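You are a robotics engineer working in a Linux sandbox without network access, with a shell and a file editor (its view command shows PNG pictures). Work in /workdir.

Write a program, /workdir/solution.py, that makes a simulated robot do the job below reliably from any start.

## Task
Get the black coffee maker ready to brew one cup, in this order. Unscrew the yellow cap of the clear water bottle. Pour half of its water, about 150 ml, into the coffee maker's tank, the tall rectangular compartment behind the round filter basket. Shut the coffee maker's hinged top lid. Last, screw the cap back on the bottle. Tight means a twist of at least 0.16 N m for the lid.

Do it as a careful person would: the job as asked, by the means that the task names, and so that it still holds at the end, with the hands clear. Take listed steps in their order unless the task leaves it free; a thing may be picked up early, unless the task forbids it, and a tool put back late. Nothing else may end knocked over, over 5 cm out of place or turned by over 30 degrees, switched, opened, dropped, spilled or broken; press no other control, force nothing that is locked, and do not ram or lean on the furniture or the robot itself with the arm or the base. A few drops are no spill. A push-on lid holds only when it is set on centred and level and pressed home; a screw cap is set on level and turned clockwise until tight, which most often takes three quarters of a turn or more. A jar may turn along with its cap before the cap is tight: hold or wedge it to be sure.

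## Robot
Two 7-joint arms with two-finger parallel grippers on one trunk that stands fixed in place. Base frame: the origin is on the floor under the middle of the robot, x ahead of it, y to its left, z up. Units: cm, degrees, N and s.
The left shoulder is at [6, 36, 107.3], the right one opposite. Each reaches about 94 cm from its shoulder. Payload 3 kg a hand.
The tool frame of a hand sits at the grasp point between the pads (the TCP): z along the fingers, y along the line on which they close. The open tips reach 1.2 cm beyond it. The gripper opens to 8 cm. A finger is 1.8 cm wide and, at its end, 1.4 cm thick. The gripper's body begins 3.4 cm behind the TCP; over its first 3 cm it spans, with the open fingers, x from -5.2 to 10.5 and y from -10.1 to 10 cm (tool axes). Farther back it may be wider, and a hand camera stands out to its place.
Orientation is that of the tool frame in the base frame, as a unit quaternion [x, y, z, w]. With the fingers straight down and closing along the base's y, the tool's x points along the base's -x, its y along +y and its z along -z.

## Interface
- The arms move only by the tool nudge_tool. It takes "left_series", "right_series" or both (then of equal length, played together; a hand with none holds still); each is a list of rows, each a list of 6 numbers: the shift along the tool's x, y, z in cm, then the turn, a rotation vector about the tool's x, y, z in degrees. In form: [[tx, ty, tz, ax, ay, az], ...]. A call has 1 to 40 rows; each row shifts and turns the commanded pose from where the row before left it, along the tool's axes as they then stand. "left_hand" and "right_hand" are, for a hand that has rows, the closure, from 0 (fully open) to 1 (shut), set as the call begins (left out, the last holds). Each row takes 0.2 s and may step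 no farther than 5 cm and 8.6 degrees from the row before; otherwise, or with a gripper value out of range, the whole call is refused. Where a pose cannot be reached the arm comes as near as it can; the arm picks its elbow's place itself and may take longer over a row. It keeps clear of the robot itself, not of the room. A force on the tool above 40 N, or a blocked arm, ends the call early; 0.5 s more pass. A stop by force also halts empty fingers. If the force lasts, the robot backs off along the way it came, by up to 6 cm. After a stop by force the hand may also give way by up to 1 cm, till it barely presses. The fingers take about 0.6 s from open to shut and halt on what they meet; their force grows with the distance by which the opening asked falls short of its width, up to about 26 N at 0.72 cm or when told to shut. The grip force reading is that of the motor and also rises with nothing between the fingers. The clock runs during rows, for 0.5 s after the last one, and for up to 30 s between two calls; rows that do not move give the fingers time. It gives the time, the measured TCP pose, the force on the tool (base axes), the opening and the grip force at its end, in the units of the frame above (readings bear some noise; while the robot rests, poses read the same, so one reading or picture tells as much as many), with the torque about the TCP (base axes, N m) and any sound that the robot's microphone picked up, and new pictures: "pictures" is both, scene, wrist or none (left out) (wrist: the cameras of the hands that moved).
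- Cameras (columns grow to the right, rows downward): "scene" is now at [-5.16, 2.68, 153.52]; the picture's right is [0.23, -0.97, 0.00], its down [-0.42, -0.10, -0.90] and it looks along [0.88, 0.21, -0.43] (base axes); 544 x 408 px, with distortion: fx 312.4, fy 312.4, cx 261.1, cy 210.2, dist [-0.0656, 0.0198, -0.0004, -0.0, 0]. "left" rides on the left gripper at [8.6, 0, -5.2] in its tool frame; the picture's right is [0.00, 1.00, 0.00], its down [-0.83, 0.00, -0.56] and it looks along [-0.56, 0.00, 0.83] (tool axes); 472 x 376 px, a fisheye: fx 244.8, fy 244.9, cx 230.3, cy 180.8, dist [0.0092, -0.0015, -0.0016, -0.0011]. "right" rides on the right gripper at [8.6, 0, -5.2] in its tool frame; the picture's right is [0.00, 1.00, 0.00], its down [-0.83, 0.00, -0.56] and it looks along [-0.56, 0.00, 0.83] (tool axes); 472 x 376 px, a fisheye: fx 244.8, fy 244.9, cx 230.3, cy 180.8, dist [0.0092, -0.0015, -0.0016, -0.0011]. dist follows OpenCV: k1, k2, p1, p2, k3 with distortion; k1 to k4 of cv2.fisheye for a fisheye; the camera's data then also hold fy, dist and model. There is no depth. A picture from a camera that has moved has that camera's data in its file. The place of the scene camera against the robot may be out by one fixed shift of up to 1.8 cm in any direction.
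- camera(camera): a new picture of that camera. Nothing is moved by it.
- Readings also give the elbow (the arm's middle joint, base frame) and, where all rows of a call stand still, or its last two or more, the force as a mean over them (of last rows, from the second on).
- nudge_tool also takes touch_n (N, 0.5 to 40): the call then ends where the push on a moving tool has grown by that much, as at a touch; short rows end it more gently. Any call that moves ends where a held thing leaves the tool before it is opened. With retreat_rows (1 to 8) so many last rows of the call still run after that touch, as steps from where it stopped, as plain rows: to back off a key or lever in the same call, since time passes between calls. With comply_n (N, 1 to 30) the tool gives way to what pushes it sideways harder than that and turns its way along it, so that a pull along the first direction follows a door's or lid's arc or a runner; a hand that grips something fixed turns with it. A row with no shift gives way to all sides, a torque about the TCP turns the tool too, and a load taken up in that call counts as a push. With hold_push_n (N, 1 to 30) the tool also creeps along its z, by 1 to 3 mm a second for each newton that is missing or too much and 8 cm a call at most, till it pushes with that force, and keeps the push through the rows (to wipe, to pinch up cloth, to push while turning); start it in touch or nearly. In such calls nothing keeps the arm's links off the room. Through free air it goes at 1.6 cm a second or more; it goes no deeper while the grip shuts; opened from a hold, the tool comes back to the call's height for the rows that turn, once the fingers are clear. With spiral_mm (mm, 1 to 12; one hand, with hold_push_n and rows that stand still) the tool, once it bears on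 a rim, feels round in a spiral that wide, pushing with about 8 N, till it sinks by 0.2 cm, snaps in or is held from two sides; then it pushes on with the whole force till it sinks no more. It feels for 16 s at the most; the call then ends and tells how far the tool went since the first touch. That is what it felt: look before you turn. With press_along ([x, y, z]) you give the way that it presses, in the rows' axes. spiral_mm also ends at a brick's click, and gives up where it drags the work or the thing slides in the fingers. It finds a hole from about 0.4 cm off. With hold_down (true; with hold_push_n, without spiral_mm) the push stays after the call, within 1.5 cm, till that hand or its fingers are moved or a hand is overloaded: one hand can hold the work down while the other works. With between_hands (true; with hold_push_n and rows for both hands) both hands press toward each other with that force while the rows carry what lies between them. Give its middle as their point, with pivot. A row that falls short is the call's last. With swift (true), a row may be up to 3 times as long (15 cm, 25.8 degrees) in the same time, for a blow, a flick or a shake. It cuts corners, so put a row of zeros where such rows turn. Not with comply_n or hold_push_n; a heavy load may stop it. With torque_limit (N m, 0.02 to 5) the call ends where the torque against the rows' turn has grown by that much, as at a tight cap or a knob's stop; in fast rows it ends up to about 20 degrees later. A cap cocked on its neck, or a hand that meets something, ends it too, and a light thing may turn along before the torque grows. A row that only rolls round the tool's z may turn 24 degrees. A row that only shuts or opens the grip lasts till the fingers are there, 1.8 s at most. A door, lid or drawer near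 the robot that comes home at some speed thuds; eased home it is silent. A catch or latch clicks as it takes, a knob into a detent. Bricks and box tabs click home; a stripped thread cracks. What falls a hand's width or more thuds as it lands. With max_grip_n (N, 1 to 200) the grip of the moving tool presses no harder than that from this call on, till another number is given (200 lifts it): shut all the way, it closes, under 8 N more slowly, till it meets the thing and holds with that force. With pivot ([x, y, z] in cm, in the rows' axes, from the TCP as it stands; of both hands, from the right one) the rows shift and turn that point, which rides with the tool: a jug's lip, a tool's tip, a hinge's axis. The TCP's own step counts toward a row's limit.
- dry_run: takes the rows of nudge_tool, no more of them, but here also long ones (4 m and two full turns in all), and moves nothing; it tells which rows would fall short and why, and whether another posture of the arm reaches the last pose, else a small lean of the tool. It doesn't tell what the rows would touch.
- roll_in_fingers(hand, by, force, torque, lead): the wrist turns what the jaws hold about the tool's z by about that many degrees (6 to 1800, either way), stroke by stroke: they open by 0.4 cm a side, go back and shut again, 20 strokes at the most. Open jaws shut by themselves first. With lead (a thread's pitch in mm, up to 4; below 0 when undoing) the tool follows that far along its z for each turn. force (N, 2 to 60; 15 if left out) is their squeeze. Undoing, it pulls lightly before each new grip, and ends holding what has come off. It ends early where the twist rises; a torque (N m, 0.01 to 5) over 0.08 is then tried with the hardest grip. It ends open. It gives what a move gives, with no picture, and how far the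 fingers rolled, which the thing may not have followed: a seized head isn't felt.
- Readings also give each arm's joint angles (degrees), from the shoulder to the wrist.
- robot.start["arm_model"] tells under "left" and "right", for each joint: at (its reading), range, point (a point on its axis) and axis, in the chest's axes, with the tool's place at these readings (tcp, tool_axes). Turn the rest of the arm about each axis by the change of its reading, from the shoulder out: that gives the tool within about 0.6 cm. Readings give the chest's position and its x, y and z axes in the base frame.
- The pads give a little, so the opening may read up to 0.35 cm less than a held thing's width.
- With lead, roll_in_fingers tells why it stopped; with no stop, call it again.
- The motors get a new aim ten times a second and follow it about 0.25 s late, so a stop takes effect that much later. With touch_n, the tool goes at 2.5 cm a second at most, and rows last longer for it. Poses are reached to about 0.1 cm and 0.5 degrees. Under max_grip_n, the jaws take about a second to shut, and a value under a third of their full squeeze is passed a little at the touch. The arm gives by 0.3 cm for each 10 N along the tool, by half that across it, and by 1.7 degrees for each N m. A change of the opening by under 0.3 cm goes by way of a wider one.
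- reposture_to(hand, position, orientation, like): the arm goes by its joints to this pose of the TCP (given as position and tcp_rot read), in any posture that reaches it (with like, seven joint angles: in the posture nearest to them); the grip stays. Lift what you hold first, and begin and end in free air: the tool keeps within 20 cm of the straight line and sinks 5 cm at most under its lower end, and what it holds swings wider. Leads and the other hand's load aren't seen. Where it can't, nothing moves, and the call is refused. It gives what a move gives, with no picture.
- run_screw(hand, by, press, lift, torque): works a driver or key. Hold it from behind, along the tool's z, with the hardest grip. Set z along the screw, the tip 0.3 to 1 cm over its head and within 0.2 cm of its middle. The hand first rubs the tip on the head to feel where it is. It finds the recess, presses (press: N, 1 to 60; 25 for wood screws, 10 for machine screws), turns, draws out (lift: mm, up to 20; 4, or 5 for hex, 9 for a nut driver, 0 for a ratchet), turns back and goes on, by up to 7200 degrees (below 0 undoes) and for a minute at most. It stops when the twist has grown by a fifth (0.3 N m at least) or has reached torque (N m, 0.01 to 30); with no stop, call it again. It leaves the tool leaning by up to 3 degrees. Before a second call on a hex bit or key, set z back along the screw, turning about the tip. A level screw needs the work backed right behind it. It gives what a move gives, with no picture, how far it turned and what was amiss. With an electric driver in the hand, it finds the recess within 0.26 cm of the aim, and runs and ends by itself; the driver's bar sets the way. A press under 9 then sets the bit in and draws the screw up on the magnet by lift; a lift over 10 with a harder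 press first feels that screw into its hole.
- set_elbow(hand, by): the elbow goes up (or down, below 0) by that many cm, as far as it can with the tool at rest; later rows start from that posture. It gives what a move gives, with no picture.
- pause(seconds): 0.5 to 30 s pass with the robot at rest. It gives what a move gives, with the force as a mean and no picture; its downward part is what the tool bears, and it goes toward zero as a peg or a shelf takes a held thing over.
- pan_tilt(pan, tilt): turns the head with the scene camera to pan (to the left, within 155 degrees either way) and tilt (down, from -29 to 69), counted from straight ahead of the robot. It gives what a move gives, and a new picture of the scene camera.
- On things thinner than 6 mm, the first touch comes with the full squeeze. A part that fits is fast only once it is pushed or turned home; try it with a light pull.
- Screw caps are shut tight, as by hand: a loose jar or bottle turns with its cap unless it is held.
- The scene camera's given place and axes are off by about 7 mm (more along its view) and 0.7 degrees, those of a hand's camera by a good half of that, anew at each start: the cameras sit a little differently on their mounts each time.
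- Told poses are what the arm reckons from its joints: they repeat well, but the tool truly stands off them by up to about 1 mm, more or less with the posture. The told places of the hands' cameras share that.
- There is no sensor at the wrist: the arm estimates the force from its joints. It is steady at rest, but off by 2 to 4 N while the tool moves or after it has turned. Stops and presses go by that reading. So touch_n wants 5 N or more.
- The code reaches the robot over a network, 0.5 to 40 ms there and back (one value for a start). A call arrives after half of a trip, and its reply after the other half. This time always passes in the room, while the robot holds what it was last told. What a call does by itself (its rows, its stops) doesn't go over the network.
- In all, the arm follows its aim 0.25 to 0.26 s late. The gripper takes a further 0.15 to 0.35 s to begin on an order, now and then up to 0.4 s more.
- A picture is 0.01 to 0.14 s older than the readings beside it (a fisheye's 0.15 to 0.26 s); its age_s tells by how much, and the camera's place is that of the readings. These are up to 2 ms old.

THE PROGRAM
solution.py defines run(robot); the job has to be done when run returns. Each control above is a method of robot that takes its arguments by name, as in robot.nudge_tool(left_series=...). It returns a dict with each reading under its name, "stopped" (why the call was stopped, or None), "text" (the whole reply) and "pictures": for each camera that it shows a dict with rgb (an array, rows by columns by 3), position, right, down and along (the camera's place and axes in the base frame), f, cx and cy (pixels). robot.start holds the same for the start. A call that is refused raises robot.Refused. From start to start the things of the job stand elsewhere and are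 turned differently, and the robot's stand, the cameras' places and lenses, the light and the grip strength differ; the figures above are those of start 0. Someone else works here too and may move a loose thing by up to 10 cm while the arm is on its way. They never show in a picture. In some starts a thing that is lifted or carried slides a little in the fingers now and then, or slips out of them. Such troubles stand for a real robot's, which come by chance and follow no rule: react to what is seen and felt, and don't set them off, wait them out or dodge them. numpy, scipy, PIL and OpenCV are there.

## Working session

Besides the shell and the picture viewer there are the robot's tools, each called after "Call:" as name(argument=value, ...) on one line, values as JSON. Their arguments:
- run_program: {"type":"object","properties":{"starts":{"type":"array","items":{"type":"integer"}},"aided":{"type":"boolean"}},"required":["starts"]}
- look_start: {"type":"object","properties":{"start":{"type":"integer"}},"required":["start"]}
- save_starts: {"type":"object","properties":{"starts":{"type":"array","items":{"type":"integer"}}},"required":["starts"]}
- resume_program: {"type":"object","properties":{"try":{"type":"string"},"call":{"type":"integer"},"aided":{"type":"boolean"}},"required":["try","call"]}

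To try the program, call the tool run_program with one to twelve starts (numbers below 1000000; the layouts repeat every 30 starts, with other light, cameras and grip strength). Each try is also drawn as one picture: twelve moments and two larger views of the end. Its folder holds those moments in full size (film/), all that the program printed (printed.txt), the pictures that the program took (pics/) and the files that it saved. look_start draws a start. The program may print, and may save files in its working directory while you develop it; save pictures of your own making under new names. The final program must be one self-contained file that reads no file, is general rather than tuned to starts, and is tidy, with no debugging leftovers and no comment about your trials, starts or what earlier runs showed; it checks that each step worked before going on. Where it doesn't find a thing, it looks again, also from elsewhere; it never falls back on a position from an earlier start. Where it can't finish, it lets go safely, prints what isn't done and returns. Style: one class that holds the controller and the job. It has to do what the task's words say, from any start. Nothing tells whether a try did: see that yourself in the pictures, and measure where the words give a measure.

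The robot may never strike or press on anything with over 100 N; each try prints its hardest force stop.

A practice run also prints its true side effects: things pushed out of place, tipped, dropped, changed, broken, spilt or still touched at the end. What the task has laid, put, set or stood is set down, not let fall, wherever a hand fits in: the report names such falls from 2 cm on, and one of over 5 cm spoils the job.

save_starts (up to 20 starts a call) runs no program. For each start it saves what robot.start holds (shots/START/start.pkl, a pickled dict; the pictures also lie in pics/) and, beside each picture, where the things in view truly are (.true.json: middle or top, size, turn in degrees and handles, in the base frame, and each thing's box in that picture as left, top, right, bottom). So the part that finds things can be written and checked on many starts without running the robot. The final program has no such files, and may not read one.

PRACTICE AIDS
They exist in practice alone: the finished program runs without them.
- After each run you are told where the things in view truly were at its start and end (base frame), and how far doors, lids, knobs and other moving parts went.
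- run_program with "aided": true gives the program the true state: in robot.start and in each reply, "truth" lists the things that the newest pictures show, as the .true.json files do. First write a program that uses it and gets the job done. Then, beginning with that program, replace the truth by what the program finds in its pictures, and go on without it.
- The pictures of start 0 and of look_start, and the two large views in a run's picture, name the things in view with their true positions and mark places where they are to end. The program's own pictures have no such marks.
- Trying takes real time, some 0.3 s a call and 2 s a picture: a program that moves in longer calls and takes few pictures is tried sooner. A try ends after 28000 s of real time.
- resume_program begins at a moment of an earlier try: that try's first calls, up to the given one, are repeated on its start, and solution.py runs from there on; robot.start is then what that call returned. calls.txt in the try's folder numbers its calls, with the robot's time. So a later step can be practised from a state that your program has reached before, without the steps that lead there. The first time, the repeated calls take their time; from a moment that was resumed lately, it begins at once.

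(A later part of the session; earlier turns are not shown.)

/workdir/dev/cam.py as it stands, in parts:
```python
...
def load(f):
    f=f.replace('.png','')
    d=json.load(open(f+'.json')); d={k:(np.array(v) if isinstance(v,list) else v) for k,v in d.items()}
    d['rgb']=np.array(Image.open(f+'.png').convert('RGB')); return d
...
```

```bash
cd /workdir; ls; ls dev runs; cat dev/base.py; cat dev/e6.py; cat dev/sh.sh
```

```text
dev
pics
runs
shots
solution.py
start0
dev:
base.py
cam.py
coll.py
e1.py
e2.py
e3.py
e4.py
e5.py
e6.py
k2.py
kin.py
mont.py
prof.py
sh.sh

runs:
002_start5
003_start7
004_start7
005_start7
006_start7
007_start11
007_start4
008_start0
008_start1
008_start10
008_start13
008_start14
008_start15
008_start18
008_start19
008_start2
008_start3
008_start5
008_start8
import numpy as np, cv2, pickle
from scipy.spatial.transform import Rotation as Ro
np.set_printoptions(suppress=True,linewidth=200,precision=2)
def unit(v):
    v=np.asarray(v,float); return v/np.linalg.norm(v)
def frame(z,x):
    z=unit(z); x=np.asarray(x,float); x=unit(x-z*(x@z)); return np.c_[x,np.cross(z,x),z]
def rot(ax,a): return Ro.from_rotvec(unit(ax)*np.radians(a)).as_matrix()
def side(yaw,pitch,up=1):
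    z=[np.cos(np.radians(yaw))*np.cos(np.radians(pitch)),np.sin(np.radians(yaw))*np.cos(np.radians(pitch)),-np.sin(np.radians(pitch))]
    return frame(z,[0,0,up])
class B:
    def __init__(s,robot):
        s.r=robot; s.last=robot.start; s.n=0
    def pose(s,h):
        return np.array(s.last[h+'_position']),Ro.from_quat(s.last[h+'_tcp_rot']).as_matrix()
    def call(s,name,**k):
        r=getattr(s.r,name)(**k); s.n+=1
        if 'left_position' in r: s.last=r
        return r
    def show(s,h,tag=''):
        r=s.last
        print(s.n,tag,'t',r['time_s'],h,r[h+'_position'],'F',r[h+'_ft_force'],'T',r[h+'_wrist_torque'],'gap',r[h+'_finger_gap'],r[h+'_grasp_force'],'q',r[h+'_joint angles'],'stop',r['stopped'])
    def rows(s,h,poses,step=4,ang=8):
        p0,R0=s.pose(h); out=[]
        for p1,R1 in poses:
            p1=np.asarray(p1,float); rv=Ro.from_matrix(R0.T@R1).as_rotvec()
            n=int(np.ceil(max(np.linalg.norm(p1-p0)/step,np.degrees(np.linalg.norm(rv))/ang,1)))
            for i in range(n):
                R=R0@Ro.from_rotvec(rv*i/n).as_matrix()
                out.append([*map(float,R.T@(p1-p0)/n),*map(float,np.degrees(rv)/n)])
            p0,R0=p1,R1
        return out
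    def go(s,h,poses,step=4,ang=8,grip=None,still=0,pictures=None,**k):
        rows=s.rows(h,poses,step,ang)+[[0.]*6]*still
        while rows:
            a=dict(k); a[h+'_series']=rows[:40]; rows=rows[40:]
            if grip is not None: a[h+'_hand']=grip
            if pictures and not rows: a['pictures']=pictures
            r=s.call('nudge_tool',**a)
            if r['stopped']: break
        if poses:
            p,R=s.pose(h)
            s.show(h,'go err %.2f %.2f'%(np.linalg.norm(p-poses[-1][0]),np.degrees(Ro.from_matrix(R.T@poses[-1][1]).magnitude())))
        else: s.show(h,'still')
        return r
    def truth(s,r=None):
        r=r or s.last
        return {t['name']:t for t in r.get('truth',[])}
def campose(cp,target,xhint):
    # tool pose so that the hand camera sits at cp and looks at target
    al=unit(np.array(target,float)-cp); dn=-np.array(xhint,float); dn=unit(dn-al*(dn@al)); rt=np.cross(dn,al)
    C=np.c_[rt,dn,al]; Ct=np.c_[[0,1,0],unit([-0.8265,0,-0.563]),unit([-0.563,0,0.8265])]
    R=C@Ct.T
    return np.array(cp)-R@np.array([8.6,0,-5.2]),R
A=np.array; Z=A([0,0,1.])
def extra(r): return {k:v for k,v in r.items() if not k.startswith(('left','right','chest','head')) and k not in('text','pictures','truth','time_s') and v is not None}
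class C(B):
    log=[]
    def call(s,name,**k):
        r=B.call(s,name,**k); T=s.truth(r); o=''
        for h,n in (('right','water bottle'),('left','lid')):
            if n in T:
                p,R=s.pose(h); v=R.T@(A(T[n]['centre'])-p)
                o+=' | %s %s tilt %s yaw %s'%(n,T[n]['centre'],T[n]['tilt'],T[n]['yaw'])+(' inhand %s'%v if np.linalg.norm(v)<8 else '')
        if 'coffee maker lid' in T: o+=' top %s'%T['coffee maker lid']['now']
        print('   #',s.n,s.tag,o,extra(r))
        s.log.append(dict(r,tag=s.tag,n=s.n))
        return r
def run(robot):
    b=C(robot)
    try: job(b)
    finally: pickle.dump([dict(robot.start,tag='start',n=0)]+b.log,open('log.pkl','wb'))
def job(b):
    T=b.truth(); cm=A(T['coffee maker']['centre']); cm[2]=91.4
    def bottle(): return A([*b.truth()['water bottle']['centre'][:2],91.4])
    home=bottle()
    D=frame([0,0,-1],[-1,0,0]); b.tag='look'
    b.go('left',[([36,30,136],side(-20,70,-1))],still=1,pictures='wrist')
    b.call('pan_tilt',pan=-5,tilt=30)
    r=b.call('reposture_to',hand='right',position=[58,-42,128],orientation=list(Ro.from_matrix(side(60,45,-1)).as_quat()),like=[0,10,0,100,80,60,-110]); b.show('right')
    b.go('right',[],still=1,pictures='both')
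    for k in range(3):
        bp=bottle(); b.tag='above'
        yaw=np.degrees(np.arctan2(bp[1]+36,bp[0]-6))+55
        R=side(yaw,10,-1); g=bp+11.5*Z-0.4*R[:,2]
        b.go('right',[(g-14*R[:,2]+18*Z,side(yaw,45,-1))],pictures='both',still=1)
        if np.linalg.norm(bottle()-bp)>1: print('MOVED'); continue
        b.tag='pre'
        b.go('right',[(g-9*R[:,2],R)],pictures='wrist',still=1)
        if np.linalg.norm(bottle()-bp)>0.3: print('MOVED'); continue
        break
    b.tag='in'
    b.go('right',[(g,R)],step=1.5,pictures='wrist',still=1)
    b.tag='grip'
    b.go('right',[],grip=1,still=6,pictures='wrist')
    p,R=b.pose('right'); foot=R.T@(bottle()-p); up=R.T@Z; mouth=foot+21.3*up; Rg=R
    b.tag='lift'
    b.go('right',[(p+1.5*Z,R)],step=1,still=1,pictures='wrist')
    w=cm+[-12.5,-20.5,0]; d=unit(np.r_[A([6,36])-w[:2],0])
    Rw=rot(np.cross(Z,d),10)@rot(Z,75-yaw)@R; Ru=rot(Z,70-yaw)@R
    def at(x,R=Ru): return (x-R@foot,R)
    lane=min(bp[1],cm[1]-24); b.tag='work'
    b.go('right',[at(A([bp[0],lane,92.9]),R),at(w+[0,-3,1.5]),at(w+1.0*Z,Rw)],step=2,ang=4,still=1,pictures='both')
    u=Rw@up; top=w+Z+21.6*u
    L=frame(-u,d); b.tag='caplook'
    b.go('left',[(cm+[-30,-8,40],D),(top+[-10,4,14],L),(top+5*u,L)],still=1,pictures='wrist')
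    L2=L@rot(Z,-80)
    b.go('left',[(top+5*u,L2)],still=1,pictures='wrist')
    top=A(b.truth()['lid']['centre'])+0.65*u; b.tag='oncap'
    b.go('left',[(top+4*u,L),(top,L)],step=1,still=1,pictures='wrist')
    b.tag='unscrew'
    r=b.call('roll_in_fingers',hand='left',by=-900,force=25,torque=1.0,lead=-3); b.show('left')
    p,L=b.pose('left')
    b.go('left',[(p+4*u,L)],grip=1,step=1,still=1,pictures='wrist')
    b.tag='gauge0'; G=at(cm+[10,-19,1.5],rot(Z,75-yaw)@R)
    b.go('right',[at(w+[2,-5,1.5]),at(cm+[8,-25,1.5]),G],step=2,ang=4,still=2,pictures='wrist')
    L=frame(-Z,[-1,-1,0]); b.tag='capdown'
    b.go('left',[(w+24*Z,L),(w+2.2*Z,L)],pictures='wrist',still=2)
    b.go('left',[(w+1.0*Z,L)],step=0.15,touch_n=6)
    b.go('left',[],still=3,grip=0.0)
    b.go('left',[(w+7*Z,L)],pictures='wrist',still=1)
    b.tag='away'
    b.go('left',[(w+24*Z,L),(w+[-14,8,32],D),(cm+[-28,18,42],side(-15,58,-1))],still=1,pictures='wrist')
    az=100; dd=A([np.cos(np.radians(az)),np.sin(np.radians(az)),0]); M=cm+[8.6,-4,35.3]
    def pp(a):
        R=rot(np.cross(Z,dd),a)@rot(Z,np.interp(a,[0,75],[55,38])-yaw)@Rg
        m=M-dd*np.interp(a,[0,45,73],[14,8,0])+Z*np.interp(a,[0,45,70,90],[-3,0,0.8,-0.5])
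        return m-R@mouth,R
    b.tag='pour0'
    b.go('right',[pp(0)]+[pp(a) for a in range(5,46,5)],step=2,ang=6,still=1,pictures='wrist')
    b.tag='pour1'
    b.go('right',[pp(a) for a in range(48,79,3)],step=2,ang=5,still=1,pictures='wrist')
    b.tag='pour2'
    b.go('right',[pp(a) for a in np.arange(78.5,90.3,0.4)],ang=1,still=10,pictures='wrist')
    print('tilt',np.degrees(np.arccos(b.pose('right')[1][2]@up)))
    b.tag='gauge1'
    b.go('right',[pp(a) for a in range(84,-1,-6)]+[G],step=2,ang=7,still=8,pictures='wrist')
    def lp(a,off=2.4):
        Q=rot([-1,0,0],a); R=rot([-1,0,0],a*0.85)@side(0,58,-1); return cm+[0,7.9,30.9]+Q@[-7,-11,off],R
    b.tag='lid0'
    b.go('left',[(lp(100,7)[0]-[12,0,0],lp(100)[1]),lp(100,7)],grip=1,still=1,pictures='both')
    b.tag='lid1'
    b.go('left',[lp(a) for a in range(100,9,-5)],step=1.1,still=2,pictures='wrist')
    b.tag='lid2'
    b.go('left',[lp(0),lp(0,1)],step=0.15,touch_n=6,pictures='wrist')
    b.tag='lid3'
    b.go('left',[lp(0,8),(cm+[-28,0,42],side(0,58,-1))],still=1,pictures='both')
    b.tag='capfind'
    b.go('left',[(w+[-14,8,32],D),(w+24*Z,L),(w+7*Z,L)],grip=0,pictures='both',still=1)
    c=A(b.truth()['lid']['centre']); b.tag='cappick'
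    b.go('left',[(c+4*Z,L),(c+0.75*Z,L)],step=1,pictures='wrist',still=1)
    b.go('left',[],grip=1,still=6,pictures='wrist')
    b.tag='capup'; L=L2
    b.go('left',[(c+22*Z,frame(-Z,[-1,-1,0])),(top+4.5*u,L)],pictures='wrist',still=1)
    b.tag='work2'
    b.go('right',[at(cm+[8,-25,1.5]),at(w+[2,-5,1.5]),at(w+Z,Rw)],step=2,ang=4,still=2,pictures='wrist')
    b.tag='neck'
    b.go('left',[],pictures='wrist',still=1)
    L=frame(-u,d)
    b.go('left',[(top+4.5*u,L)],pictures='wrist',still=1)
    T=b.truth(); p,_=b.pose('left'); seat=A(T['water bottle']['centre'])+10.3*u; off=A(T['lid']['centre'])-p
    b.tag='seat'
    b.go('left',[(seat-off+1.8*u,L)],step=1,pictures='wrist',still=2)
    b.go('left',[(seat-off,L)],step=0.1,touch_n=6,pictures='wrist'); print('height',(b.pose('left')[0]+off-seat)@u)
    b.tag='screw'
    r=b.call('roll_in_fingers',hand='left',by=720,force=25,torque=0.3,lead=3); b.show('left')
    p,L=b.pose('left'); print('height',(p+off-seat)@u)
    b.go('left',[],pictures='wrist',still=3,grip=0)
    b.go('left',[(p+5*u,L)],pictures='wrist',still=1)
    b.tag='end'
    b.go('left',[(w+[-14,8,34],D),([36,25,136],D)])
    b.go('right',[at(w+[0,-3,1.5]),at(A([bp[0],lane,92.9]),Rg),at(bp+1.0*Z,Rg)],step=2,ang=4,still=2,pictures='wrist')
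    b.go('right',[at(bp-0.5*Z,Rg)],step=0.15,touch_n=6,pictures='wrist')
    b.go('right',[],grip=0,still=4)
    p,R=b.pose('right')
    b.go('right',[(p-9*R[:,2],R)],step=2,still=1,pictures='wrist')
    b.go('right',[(p-14*R[:,2]+18*Z,side(yaw,45,-1))],pictures='both',still=1)
#!/bin/bash
grep -v "^[0-9]" $1/printed.txt | sed -e 's/water bottle/B/; s/^ *# //; s/ {}//; s/stopped in row.*//; s/  */ /g' | cut -c1-${2:-210}
```

```bash
cd /workdir; cat dev/cam.py; cat dev/mont.py; cat dev/kin.py; nproc; free -g
```

```text
import json,numpy as np,cv2
from PIL import Image
np.set_printoptions(suppress=True,linewidth=200,precision=2)
def load(f):
    f=f.replace('.png','')
    d=json.load(open(f+'.json')); d={k:(np.array(v) if isinstance(v,list) else v) for k,v in d.items()}
    d['rgb']=np.array(Image.open(f+'.png').convert('RGB')); return d
def axes(p): return np.array([p['right'],p['down'],p['along']])
def project(p,X):
    c=(np.asarray(X,float)-p['position'])@axes(p).T; k=p['dist']
    if p['model']=='fisheye':
        r=np.hypot(c[...,0],c[...,1])+1e-9; t=np.arctan2(r,c[...,2]); t=np.minimum(t,1.5)
        d=t*(1+k[0]*t**2+k[1]*t**4+k[2]*t**6+k[3]*t**8); u=c[...,0]/r*d; v=c[...,1]/r*d
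    else:
        x=c[...,0]/c[...,2]; y=c[...,1]/c[...,2]; r2=x*x+y*y; g=1+k[0]*r2+k[1]*r2**2+k[4]*r2**3
        u=x*g+2*k[2]*x*y+k[3]*(r2+2*x*x); v=y*g+k[2]*(r2+2*y*y)+2*k[3]*x*y
    return np.stack([u*p['f']+p['cx'],v*p['fy']+p['cy']],-1)
def rays(p,uv):
    uv=np.asarray(uv,float).reshape(-1,1,2); K=np.array([[p['f'],0,p['cx']],[0,p['fy'],p['cy']],[0,0,1]])
    n=(cv2.fisheye.undistortPoints if p['model']=='fisheye' else cv2.undistortPoints)(uv,K,np.array(p['dist'],float)).reshape(-1,2)
    d=np.c_[n,np.ones(len(n))]@axes(p); return d/np.linalg.norm(d,axis=1)[:,None]
def onplane(p,uv,ax,val):
    d=rays(p,uv); return p['position']+d*((val-p['position'][ax])/d[:,ax])[:,None]
def rect(p,o,a,b,ra,rb,s=20,gamma=0.5,grid=2):
    A,Bb=np.meshgrid(np.arange(ra[0],ra[1],1/s),np.arange(rb[1],rb[0],-1/s))
    X=np.array(o)+A[...,None]*np.array(a)+Bb[...,None]*np.array(b)
    uv=project(p,X).astype('float32')
    im=cv2.remap(p['rgb'],uv[...,0],uv[...,1],cv2.INTER_CUBIC); im=(255*(im/255.)**gamma).astype('uint8'); ov=im.copy()
    for x in np.arange(np.ceil(ra[0]/grid)*grid,ra[1],grid):
        c=int((x-ra[0])*s); cv2.line(ov,(c,0),(c,im.shape[0]),(0,255,255),1); cv2.putText(im,'%g'%x,(c,12),0,0.4,(255,0,0)); cv2.putText(ov,'%g'%x,(c,12),0,0.4,(255,0,0))
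    for y in np.arange(np.ceil(rb[0]/grid)*grid,rb[1],grid):
        c=int((rb[1]-y)*s); cv2.line(ov,(0,c),(im.shape[1],c),(0,255,255),1); cv2.putText(im,'%g'%y,(0,c),0,0.4,(255,0,0)); cv2.putText(ov,'%g'%y,(0,c),0,0.4,(255,0,0))
    return cv2.addWeighted(im,0.75,ov,0.25,0)
def save(ims,f='/tmp/m.png'):
    h=max(i.shape[0] for i in ims)
    Image.fromarray(np.hstack([np.pad(i,((0,h-i.shape[0]),(0,0),(0,0))) for i in ims])).save(f)
import sys,glob,numpy as np
from PIL import Image, ImageDraw
def mont(fs,out,cols=3,scale=1.0,gamma=0.7,crop=None):
    ims=[]
    for f in fs:
        a=Image.open(f).convert('RGB')
        if crop: a=a.crop(crop)
        a=Image.fromarray((255*(np.array(a)/255.)**gamma).astype('uint8'))
        a=a.resize((int(a.width*scale),int(a.height*scale)),Image.LANCZOS)
        ImageDraw.Draw(a).text((4,4),'/'.join(f.split('/')[-3:]),fill=(0,255,255)); ims.append(a)
    w=max(i.width for i in ims);h=max(i.height for i in ims)
    W=Image.new('RGB',(w*cols,h*((len(ims)+cols-1)//cols)))
    for i,a in enumerate(ims): W.paste(a,((i%cols)*w,(i//cols)*h))
    W.save(out)
if __name__=='__main__':
    mont(sys.argv[4:],'/tmp/m.png',int(sys.argv[1]),float(sys.argv[2]),float(sys.argv[3]))
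import pickle, numpy as np
from scipy.spatial.transform import Rotation as Ro
D=pickle.load(open('/workdir/shots/0/start.pkl','rb'))
CH=np.array([0,0,107.3])
def rot(ax,a):
    ax=np.array(ax,float); return Ro.from_rotvec(ax/np.linalg.norm(ax)*np.radians(a)).as_matrix()
def rod(ax,a):
    K=np.array([[0,-ax[2],ax[1]],[ax[2],0,-ax[0]],[-ax[1],ax[0],0]]); a=np.radians(a)
    return np.eye(3)+np.sin(a)*K+(1-np.cos(a))*K@K
class Arm:
    def __init__(s,h):
        m=D['arm_model'][h]; s.at=np.array(m['at']); s.rg=np.array(m['range']); s.pt=np.array(m['point'])+CH
        s.ax=np.array(m['axis']); s.ax/=np.linalg.norm(s.ax,axis=1)[:,None]; s.tcp=np.array(m['tcp'])+CH; s.R=np.array(m['tool_axes']).T
    def fk(s,q):
        R=np.eye(3); t=np.zeros(3); P=[];A=[]
        for i in range(7):
            p=R@s.pt[i]+t; a=R@s.ax[i]; P.append(p);A.append(a)
            Q=rod(a,q[i]-s.at[i]); R=Q@R; t=Q@(t-p)+p
        return R@s.tcp+t,R@s.R,np.array(P),np.array(A)
    def ik(s,p,R,q0,it=100,center=0.0):
        q=np.array(q0,float)
        mid=s.rg.mean(1); half=(s.rg[:,1]-s.rg[:,0])/2
        for k in range(it):
            pp,RR,P,A=s.fk(q)
            e=np.r_[(p-pp)/20,Ro.from_matrix(R@RR.T).as_rotvec()]
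            if np.linalg.norm(e)<1e-4 and (center==0 or k>20): break
            J=np.vstack([np.cross(A,pp-P).T/20,A.T])
            Ji=J.T@np.linalg.inv(J@J.T+1e-3*np.eye(6))
            dq=Ji@e
            if center and k<it-10 and k<20:
                g=-center*((q-mid)/half)**3
                dq+=g-Ji@J@g
            dq*=min(1,0.3/max(1e-9,np.abs(dq).max()))
            q=np.clip(q+np.degrees(dq),s.rg[:,0],s.rg[:,1])
        return q,np.linalg.norm(e[:3])*20+np.degrees(np.linalg.norm(e[3:]))/5
    def margin(s,q): return np.minimum(q-s.rg[:,0],s.rg[:,1]-q)
def frame(z,x):
    z=np.array(z,float); z/=np.linalg.norm(z); x=np.array(x,float); x=x-z*(x@z); x/=np.linalg.norm(x)
    return np.c_[x,np.cross(z,x),z]
def track(arm,q,poses,center=0.02):
    out=[]
    for p1,R1 in poses:
        p0,R0,_,_=arm.fk(q); rv=Ro.from_matrix(R1@R0.T).as_rotvec()
        n=int(max(np.linalg.norm(p1-p0)/4,np.degrees(np.linalg.norm(rv))/8,1))+1
        we=0;wm=999
        for i in range(1,n+1):
            q,e=arm.ik(p0+(p1-p0)*i/n,Ro.from_rotvec(rv*i/n).as_matrix()@R0,q,it=40,center=center)
            we=max(we,e); wm=min(wm,arm.margin(q).min())
        P=arm.fk(q)[2]
        print(np.round(p1),'q',np.round(q),'err %.2f margin %.0f'%(we,wm),'elbow',np.round(P[3]),'wrist',np.round(P[5]))
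    return q
if __name__=='__main__':
    np.set_printoptions(suppress=True,linewidth=200)
    r=Arm('right'); l=Arm('left')
    def side(yaw,pitch,up=1):
        z=[np.cos(np.radians(yaw))*np.cos(np.radians(pitch)),np.sin(np.radians(yaw))*np.cos(np.radians(pitch)),-np.sin(np.radians(pitch))]
        return frame(z,[0,0,up])
    for up in (1,-1):
      for pitch in (0,20):
        print('up',up,'pitch',pitch)
        for b in [(55,-9),(58,-30),(86,-16),(83,-6),(85,-28)]:
            yaw=np.degrees(np.arctan2(b[1]+36,b[0]-6))+10
            best=None
            for k in range(15):
                q0=np.random.uniform(r.rg[:,0],r.rg[:,1])
                q,e=r.ik(np.array([*b,103.]),side(yaw,pitch,up),q0,center=0.1)
                if e<0.05:
                    for _ in range(5): q,e=r.ik(np.array([*b,103.]),side(yaw,pitch,up),q,center=0.1)
                    P=r.fk(q)[2]
                    if P[3][2]>107 and (best is None or r.margin(q).min()>best[0]): best=(r.margin(q).min(),q,P)
            print(b,round(yaw),None if best is None else (round(best[0]),np.round(best[1]),np.round(best[2][3]),np.round(best[2][5])))
2
               total        used        free      shared  buff/cache   available
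Mem:               3           0           3           0           0           3
Swap:              0           0           0
```

```bash
cd /workdir; bash dev/sh.sh runs/008_start0 230; grep -l MOVED runs/00[78]*/printed.txt
```

```text
1 look | B [82.0, -9.4, 102.0] tilt 0 yaw -166.0 top 100.0
2 look | B [82.0, -9.4, 102.0] tilt 0 yaw -166.0 top 100.0
3 look | B [82.0, -9.4, 102.0] tilt 0 yaw -166.0 | lid [82.0, -9.4, 112.4] tilt 0 yaw -166.0 top 100.0
4 look | B [82.0, -9.4, 102.0] tilt 0 yaw -166.0 | lid [82.0, -9.4, 112.4] tilt 0 yaw -166.0 top 100.0
5 above | B [82.0, -9.4, 102.0] tilt 0 yaw -166.0 | lid [82.0, -9.4, 112.4] tilt 0 yaw -166.0 top 100.0
6 pre | B [82.0, -9.4, 102.0] tilt 0 yaw -166.0 | lid [82.0, -9.4, 112.4] tilt 0 yaw -166.0 top 100.0
7 in | B [82.0, -9.4, 102.0] tilt 0 yaw -166.0 inhand [ 0.88 -0.03 0.48] | lid [82.0, -9.4, 112.4] tilt 0 yaw -166.0 top 100.0
8 grip | B [82.0, -9.4, 102.1] tilt 0 yaw -166.0 inhand [ 0.79 -0. 0.48] | lid [82.0, -9.4, 112.4] tilt 0 yaw -166.0 top 100.0
9 lift | B [82.0, -9.4, 103.4] tilt 0 yaw -166.0 inhand [ 0.87 -0.01 0.51] | lid [82.0, -9.4, 113.8] tilt 0 yaw -166.0 top 100.0
10 work | B [57.1, -12.3, 102.7] tilt 10 yaw -165.0 inhand [ 1.09 -0.03 0.61] | lid [55.8, -11.1, 112.9] tilt 10 yaw -165.0 top 100.0
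11 caplook | B [57.1, -12.3, 102.7] tilt 10 yaw -165.0 inhand [ 1.08 -0. 0.6 ] | lid [55.8, -11.1, 112.9] tilt 10 yaw -165.0 inhand [-0.1 -0.12 5.75] top 100.0
12 caplook | B [57.1, -12.3, 102.7] tilt 10 yaw -165.0 inhand [ 1.08 -0.03 0.59] | lid [55.8, -11.1, 112.9] tilt 10 yaw -165.0 inhand [ 0.03 -0.07 5.79] top 100.0
13 oncap | B [57.1, -12.3, 102.7] tilt 10 yaw -165.0 inhand [ 1.08 -0.03 0.6 ] | lid [55.8, -11.1, 112.9] tilt 10 yaw -165.0 inhand [0.01 0.07 0.66] top 100.0
14 unscrew | B [57.1, -12.3, 102.7] tilt 10 yaw -165.0 inhand [ 1.08 -0.03 0.59] | lid [55.7, -11.1, 113.6] tilt 11 yaw 114.0 inhand [-0.07 -0.04 0.75] top 100.0 {'stopped': 'it has come off its thread and is still held', 'fingers
15 unscrew | B [57.1, -12.3, 102.7] tilt 10 yaw -165.0 inhand [ 1.08 -0.03 0.59] | lid [55.2, -10.6, 117.6] tilt 11 yaw 114.0 inhand [-0.09 0.01 0.7 ] top 100.0
16 gauge0 | B [80.9, -12.1, 102.6] tilt 0 yaw -167.0 inhand [ 1.73 -0.01 0.62] | lid [55.2, -10.6, 117.6] tilt 11 yaw 114.0 inhand [-0.09 -0.02 0.7 ] top 100.0
17 capdown | B [80.8, -12.0, 102.6] tilt 0 yaw -167.0 inhand [1.74 0.06 0.65] | lid [58.4, -13.5, 92.9] tilt 1 yaw 103.0 inhand [-0.02 0.02 0.72] top 100.0
18 capdown | B [80.8, -12.0, 102.6] tilt 0 yaw -167.0 inhand [1.74 0.06 0.65] | lid [58.5, -13.5, 92.1] tilt 1 yaw 102.0 inhand [-0.11 -0.02 0.71] top 100.0 {'stopped': "
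19 capdown | B [80.8, -12.0, 102.6] tilt 0 yaw -167.0 inhand [1.74 0.06 0.65] | lid [58.5, -13.5, 92.0] tilt 0 yaw 102.0 inhand [-0.1 -0.01 0.8 ] top 100.0
20 capdown | B [80.8, -12.0, 102.6] tilt 0 yaw -167.0 inhand [1.75 0.06 0.65] | lid [58.5, -13.5, 92.0] tilt 0 yaw 102.0 inhand [-0.02 -0.1 6.38] top 100.0
21 away | B [80.8, -11.9, 102.6] tilt 0 yaw -167.0 inhand [1.73 0.05 0.71] | lid [58.5, -13.5, 92.0] tilt 0 yaw 102.0 top 100.0
22 pour0 | B [82.3, -12.9, 118.5] tilt 45 yaw 170.0 inhand [1.71 0.02 0.63] | lid [58.5, -13.5, 92.0] tilt 0 yaw 102.0 top 100.0
23 pour1 | B [81.5, -8.1, 124.5] tilt 78 yaw -179.0 inhand [1.71 0.04 0.68] | lid [58.5, -13.5, 92.0] tilt 0 yaw 102.0 top 100.0
24 pour2 | B [81.5, -8.4, 126.3] tilt 90 yaw -170.0 inhand [1.68 0.03 0.61] | lid [58.5, -13.5, 92.0] tilt 0 yaw 102.0 top 100.0
tilt 90.53866437359454
25 gauge1 | B [80.9, -11.8, 102.6] tilt 0 yaw -167.0 inhand [ 1.73 -0.02 0.67] | lid [58.5, -13.5, 92.0] tilt 0 yaw 102.0 top 100.0
26 lid0 | B [80.9, -11.9, 102.6] tilt 0 yaw -167.0 inhand [ 1.72 -0.03 0.67] | lid [58.5, -13.5, 92.0] tilt 0 yaw 102.0 top 100.0
27 lid1 | B [80.9, -11.8, 102.6] tilt 0 yaw -167.0 inhand [ 1.72 -0.03 0.72] | lid [58.5, -13.5, 92.0] tilt 0 yaw 102.0 top 9.2
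28 lid2 | B [80.9, -11.8, 102.6] tilt 0 yaw -167.0 inhand [ 1.72 -0.03 0.72] | lid [58.5, -13.5, 92.0] tilt 0 yaw 102.0 top -0.0 {'stopped': "
29 lid3 | B [80.9, -11.8, 102.6] tilt 0 yaw -167.0 inhand [ 1.76 -0.02 0.69] | lid [58.5, -13.5, 92.0] tilt 0 yaw 102.0 top -0.0
30 capfind | B [80.9, -11.9, 102.6] tilt 2 yaw -168.0 inhand [ 1.77 -0.05 0.61] | lid [58.5, -13.5, 92.0] tilt 0 yaw 102.0 inhand [ 0.04 -0.21 6.21] top -0.0
31 cappick | B [80.9, -11.9, 102.6] tilt 2 yaw -168.0 inhand [ 1.78 -0.05 0.61] | lid [58.5, -13.5, 92.0] tilt 0 yaw 102.0 inhand [0.02 0.01 0.81] top -0.0
32 cappick | B [80.9, -11.9, 102.6] tilt 2 yaw -168.0 inhand [ 1.77 -0.05 0.61] | lid [58.5, -13.5, 92.1] tilt 0 yaw 103.0 inhand [0.03 0.01 0.72] top -0.0
33 capup | B [80.8, -11.8, 102.6] tilt 2 yaw -168.0 inhand [1.77 0.02 0.59] | lid [55.2, -10.6, 117.3] tilt 10 yaw 93.0 inhand [ 0.04 -0.05 0.76] top -0.0
34 work2 | B [57.2, -12.5, 102.3] tilt 14 yaw -169.0 inhand [ 1.74 -0.01 0.5 ] | lid [55.1, -10.6, 117.3] tilt 10 yaw 93.0 inhand [ 0.11 -0.01 0.7 ] top -0.0
35 neck | B [57.2, -12.5, 102.3] tilt 14 yaw -169.0 inhand [ 1.74 -0.02 0.5 ] | lid [55.2, -10.6, 117.3] tilt 10 yaw 93.0 inhand [ 0.03 -0.07 0.72] top -0.0
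36 neck | B [57.2, -12.5, 102.3] tilt 14 yaw -169.0 inhand [ 1.74 -0.03 0.5 ] | lid [55.2, -10.6, 117.3] tilt 10 yaw 15.0 inhand [ 0.07 -0.06 0.74] top -0.0
37 seat | B [57.2, -12.5, 102.3] tilt 14 yaw -169.0 inhand [ 1.75 -0.03 0.49] | lid [55.8, -11.1, 114.2] tilt 10 yaw 14.0 inhand [-0.02 -0.04 0.71] top -0.0
38 seat | B [57.2, -12.5, 102.3] tilt 14 yaw -169.0 inhand [ 1.75 -0.04 0.49] | lid [55.9, -11.1, 113.4] tilt 10 yaw 14.0 inhand [0.02 0.01 0.74] top -0.0 {'stopped': "
height 0.9615374742473206
39 screw | B [57.2, -12.5, 102.3] tilt 16 yaw -172.0 inhand [ 1.71 -0.03 0.48] top -0.0 {'stopped': 'the grip shut on nothing', 'heard': 'thud, thud, thud', 'fingers rolled': 190.0, 'strokes': 2}
height 0.8742245410851984
40 screw | B [57.2, -12.5, 102.3] tilt 16 yaw -172.0 inhand [ 1.71 -0.03 0.48] top -0.0
41 screw | B [57.2, -12.5, 102.3] tilt 16 yaw -172.0 inhand [ 1.71 -0.04 0.48] top -0.0
42 end | B [57.2, -12.5, 102.3] tilt 16 yaw -172.0 inhand [ 1.71 -0.03 0.49] top -0.0
43 end | B [81.9, -9.6, 102.3] tilt 9 yaw -172.0 inhand [1.72 0.04 0.44] top -0.0
44 end | B [81.9, -9.6, 102.3] tilt 9 yaw -172.0 inhand [1.72 0.04 0.45] top -0.0 {'stopped': "
45 end | B [82.6, -10.3, 102.2] tilt 6 yaw -167.0 inhand [ 1.91 -0.83 0.01] top -0.0
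46 end | B [82.2, -11.5, 102.0] tilt 0 yaw -167.0 top -0.0
47 end | B [82.2, -11.5, 102.0] tilt 0 yaw -167.0 top -0.0
```

```bash
cd /workdir; cat > dev/an.py <<'E'
import pickle,sys,numpy as np
from scipy.spatial.transform import Rotation as Ro
np.set_printoptions(suppress=True,linewidth=200,precision=2)
for d in sys.argv[1:]:
    L=pickle.load(open(d+'/log.pkl','rb')); print('==',d); pb=None;pc=None;pt=None
    for r in L:
        T={t['name']:t for t in r.get('truth',[])}
        if 'left_position' not in r: continue
        o=''
        if 'water bottle' in T:
            b=T['water bottle']; R=Ro.from_quat(r['right_tcp_rot']).as_matrix(); v=R.T@(np.array(b['centre'])-r['right_position'])
            if r['tag']=='grip': up=R.T@[0,0,1]
            if r['n']>=8 and r['right_finger_gap']<7:
                dt=b['tilt']-np.degrees(np.arccos(np.clip((R@up)[2],-1,1)))
                if pb is None or np.abs(v-pb).max()>0.13 or abs(dt-pt)>1.4:
                    o+=' B %s dtilt %.0f gap %.2f F %.0f'%(v,dt,r['right_finger_gap'],r['right_grasp_force']); pb=v; pt=dt
        if 'lid' in T:
            b=T['lid']; R=Ro.from_quat(r['left_tcp_rot']).as_matrix(); v=R.T@(np.array(b['centre'])-r['left_position'])
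            if r['left_finger_gap']<4.5 and r['tag'][:3]!='lid':
                dt=b['tilt']-np.degrees(np.arccos(-R[2,2]))
                if pc is None or np.abs(v-pc).max()>0.15 or abs(dt)>2.5: o+=' C %s dtilt %.0f gap %.2f F %.0f'%(v,dt,r['left_finger_gap'],r['left_grasp_force']); pc=v
        ex={k:str(r[k])[:110] for k in ('stopped','heard','fingers rolled') if r.get(k)}
        if o or ex: print(r['n'],r['tag'],'t',r['time_s'],o,ex)
E
python3 dev/an.py runs/008_start{0,8,19,18}; python3 -c "
import pickle
L=pickle.load(open('runs/008_start0/log.pkl','rb'))
for t in L[34]['truth']: print(t)
print(L[38]['text'])
"
```

```text
== runs/008_start0
8 grip t 15.8  B [ 0.79 -0.    0.48] dtilt 0 gap 6.34 F 26 {}
10 work t 21.4  B [ 1.09 -0.03  0.61] dtilt -0 gap 6.34 F 26 {}
14 unscrew t 51.6  C [-0.07 -0.04  0.75] dtilt 1 gap 3.07 F 26 {'stopped': 'it has come off its thread and is still held', 'fingers rolled': '-280.0'}
16 gauge0 t 58.0  B [ 1.73 -0.01  0.62] dtilt -0 gap 6.34 F 26 {}
18 capdown t 63.0  {'stopped': 'stopped in row 9 (left hand): the force on the tool changed by as much as was asked; the commanded pose now li'}
28 lid2 t 104.3  {'stopped': 'stopped in row 16 (left hand): the force on the tool changed by as much as was asked; the commanded pose now l', 'heard': 'thud'}
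30 capfind t 110.5  B [ 1.77 -0.05  0.61] dtilt 2 gap 6.34 F 26 {}
34 work2 t 122.2  B [ 1.74 -0.01  0.5 ] dtilt 4 gap 6.32 F 26 C [ 0.11 -0.01  0.7 ] dtilt -0 gap 3.07 F 26 {}
38 seat t 130.4  {'stopped': 'stopped in row 13 (left hand): the force on the tool changed by as much as was asked; the commanded pose now l'}
39 screw t 152.0  B [ 1.71 -0.03  0.48] dtilt 6 gap 6.29 F 26 {'stopped': 'the grip shut on nothing', 'heard': 'thud, thud, thud', 'fingers rolled': '190.0'}
43 end t 163.4  B [1.72 0.04 0.44] dtilt 9 gap 6.32 F 25 {}
44 end t 164.6  {'stopped': 'stopped in row 3 (right hand): the force on the tool changed by as much as was asked; the commanded pose now l'}
== runs/008_start8
8 grip t 14.2  B [ 0.78 -0.01  0.48] dtilt 0 gap 6.34 F 34 {}
14 unscrew t 50.4  C [ 0.06 -0.01  0.59] dtilt -0 gap 3.10 F 21 {'stopped': 'it has come off its thread and is still held', 'fingers rolled': '-280.0'}
18 capdown t 61.7  {'stopped': 'stopped in row 8 (left hand): the force on the tool changed by as much as was asked; the commanded pose now li'}
25 gauge1 t 90.6  B [ 0.86 -0.01  0.56] dtilt 3 gap 6.34 F 34 {}
28 lid2 t 103.7  {'stopped': 'stopped in row 17 (left hand): the force on the tool changed by as much as was asked; the commanded pose now l', 'heard': 'thud'}
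34 work2 t 121.8  B [0.84 0.03 0.53] dtilt -1 gap 6.34 F 34 {}
36 neck t 125.3  C [-0.   -0.01  0.96] dtilt 0 gap 3.02 F 34 {}
38 seat t 130.7  {'stopped': 'stopped in row 17 (left hand): the force on the tool changed by as much as was asked; the commanded pose now l'}
39 screw t 154.5  {'stopped': 'the grip shut on nothing', 'heard': 'thud, thud, thud', 'fingers rolled': '190.0'}
43 end t 163.5  B [ 1.67 -0.05  0.66] dtilt 1 gap 6.34 F 34 {}
44 end t 164.9  {'stopped': 'stopped in row 4 (right hand): the force on the tool changed by as much as was asked; the commanded pose now l'}
== runs/008_start19
8 grip t 15.3  B [ 0.8  -0.03  0.56] dtilt -0 gap 6.24 F 39 {}
14 unscrew t 68.2  C [ 0.02 -0.04  0.63] dtilt 0 gap 3.10 F 22 {'stopped': 'it has come off its thread and is still held', 'fingers rolled': '-450.0'}
18 capdown t 79.1  {'stopped': 'stopped in row 8 (left hand): the force on the tool changed by as much as was asked; the commanded pose now li'}
28 lid2 t 121.2  {'stopped': 'stopped in row 16 (left hand): the force on the tool changed by as much as was asked; the commanded pose now l', 'heard': 'thud'}
36 neck t 142.4  C [-0.13 -0.04  0.68] dtilt -0 gap 3.05 F 39 {}
38 seat t 147.4  {'stopped': 'stopped in row 15 (left hand): the force on the tool changed by as much as was asked; the commanded pose now l'}
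39 screw t 187.4  B [0.68 0.03 0.74] dtilt 4 gap 6.17 F 36 {'stopped': 'the grip shut on nothing', 'heard': 'thud, thud', 'fingers rolled': '295.0'}
43 end t 200.7  B [ 0.76 -0.02  0.75] dtilt 16 gap 6.17 F 36 {}
44 end t 203.4  {'stopped': 'stopped in row 11 (right hand): the force on the tool changed by as much as was asked; the commanded pose now '}
== runs/008_start18
8 grip t 14.8  B [0.85 0.01 0.51] dtilt -0 gap 6.23 F 33 {}
14 unscrew t 50.3  C [-0.04  0.01  0.63] dtilt 1 gap 3.10 F 23 {'stopped': 'it has come off its thread and is still held', 'fingers rolled': '-270.0'}
18 capdown t 61.7  {'stopped': 'stopped in row 9 (left hand): the force on the tool changed by as much as was asked; the commanded pose now li'}
22 pour0 t 72.8  B [ 1.   -0.08  0.45] dtilt 0 gap 6.19 F 31 {}
23 pour1 t 75.7  B [ 1.02 -0.03  0.62] dtilt -2 gap 6.16 F 30 {}
25 gauge1 t 90.4  B [ 0.84 -0.06  0.71] dtilt 4 gap 6.16 F 30 {}
28 lid2 t 103.5  {'stopped': 'stopped in row 17 (left hand): the force on the tool changed by as much as was asked; the commanded pose now l', 'heard': 'thud'}
33 capup t 116.8  C [ 0.03 -0.01  0.8 ] dtilt 0 gap 3.10 F 33 {}
34 work2 t 121.3  B [ 0.86 -0.08  0.69] dtilt -1 gap 6.16 F 30 {}
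38 seat t 130.1  {'stopped': 'stopped in row 15 (left hand): the force on the tool changed by as much as was asked; the commanded pose now l'}
39 screw t 152.9  C [ 7.76  3.97 21.52] dtilt 170 gap 0.00 F 26 {'stopped': 'the grip shut on nothing', 'heard': 'thud', 'fingers rolled': '190.0'}
43 end t 162.2  B [ 0.89 -0.01  0.68] dtilt 5 gap 6.16 F 30 {}
44 end t 164.4  {'stopped': 'stopped in row 8 (right hand): the force on the tool changed by as much as was asked; the commanded pose now l'}
{'name': 'water bottle', 'centre': [57.2, -12.5, 102.3], 'size': [6.4, 6.4, 21.3], 'yaw': -169.0, 'tilt': 14, 'foot_top_z': [91.0, 113.5]}
{'name': 'coffee maker', 'centre': [70.9, 7.0, 106.6], 'size': [17.0, 25.3, 30.5], 'yaw': -90.0, 'tilt': 0, 'foot_top_z': [91.4, 121.9]}
{'name': 'coffee maker lid', 'centre': [71.1, 7.0, 122.7], 'handles': [[57.6, 3.9, 122.7]], 'moves': 'turns', 'axis': [-1.0, 0.0, 0.0], 'pivot': [79.0, 14.9, 122.3], 'now': -0.0, 'shut_open': [0.0, 100.0]}
{'name': 'lid', 'centre': [55.1, -10.6, 117.3], 'size': [3.2, 3.2, 1.3], 'yaw': 93.0, 'tilt': 10, 'foot_top_z': [116.2, 118.3]}
{'name': 'coffee pot', 'centre': [65.4, 5.0, 102.7], 'size': [19.5, 14.1, 14.2], 'yaw': -125.0, 'tilt': 0, 'foot_top_z': [95.6, 109.8], 'handles': [[60.7, -1.7, 104.1]]}
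{'name': 'coffee maker switch', 'centre': [57.8, 6.9, 93.6], 'handles': [[57.5, 7.7, 93.6]], 'moves': 'turns', 'axis': [0.0, 0.0, -1.0], 'pivot': [58.3, 7.0, 93.6], 'now': 0.0, 'shut_open': [0.0, 16.0]}
{'name': 'coffee maker cord', 'centre': [88.0, -2.5, 92.5], 'corners': [[91.3, -3.3, 91.7], [90.8, 0.7, 91.8], [83.6, 2.0, 93.4], [84.9, -6.8, 93.9]], 'top_z': 94.7}
{'name': 'coffee maker plug', 'centre': [91.0, -7.0, 93.5], 'size': [3.0, 2.6, 4.3], 'yaw': -90.0, 'tilt': 1, 'foot_top_z': [91.4, 95.7]}
time_s: 130.4
left_position: [55.81, -11.03, 114.13]
left_tcp_rot: [0.368, 0.926, -0.033, 0.081]
left_ft_force: [0.1, -1.1, 0.9]
left_wrist_torque: [0.06, 0.07, -0.03]
left_finger_gap: 3.07
left_grasp_force: 26.0
left_joint angles: [65.5, 18.4, -26.2, 88.4, 9.3, 65.2, -5.4]
left_elbow: [16.41, 22.0, 134.89]
right_position: [56.89, -12.44, 104.09]
right_tcp_rot: [-0.522, 0.596, 0.325, 0.516]
right_ft_force: [0.3, 2.0, 0.3]
right_wrist_torque: [-0.1, 0.45, -0.16]
right_finger_gap: 6.32
right_grasp_force: 25.6
right_joint angles: [-30.3, 1.6, 41.4, 136.9, 100.2, 59.9, -146.4]
right_elbow: [14.91, -34.89, 138.7]
left joints allow a turn about the tool's z of: [210.0, -130.0]
chest position: [-0.01, 0.0, 107.28]
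chest axes: [[1.0, 0.0, 0.0], [0.0, 1.0, 0.0], [0.0, 0.0, 1.0]]
head pan, tilt: [-4.9, 29.9]
stopped in row 13 (left hand): the force on the tool changed by as much as was asked; the commanded pose now lies on the row's line, as far along as the tool got
```

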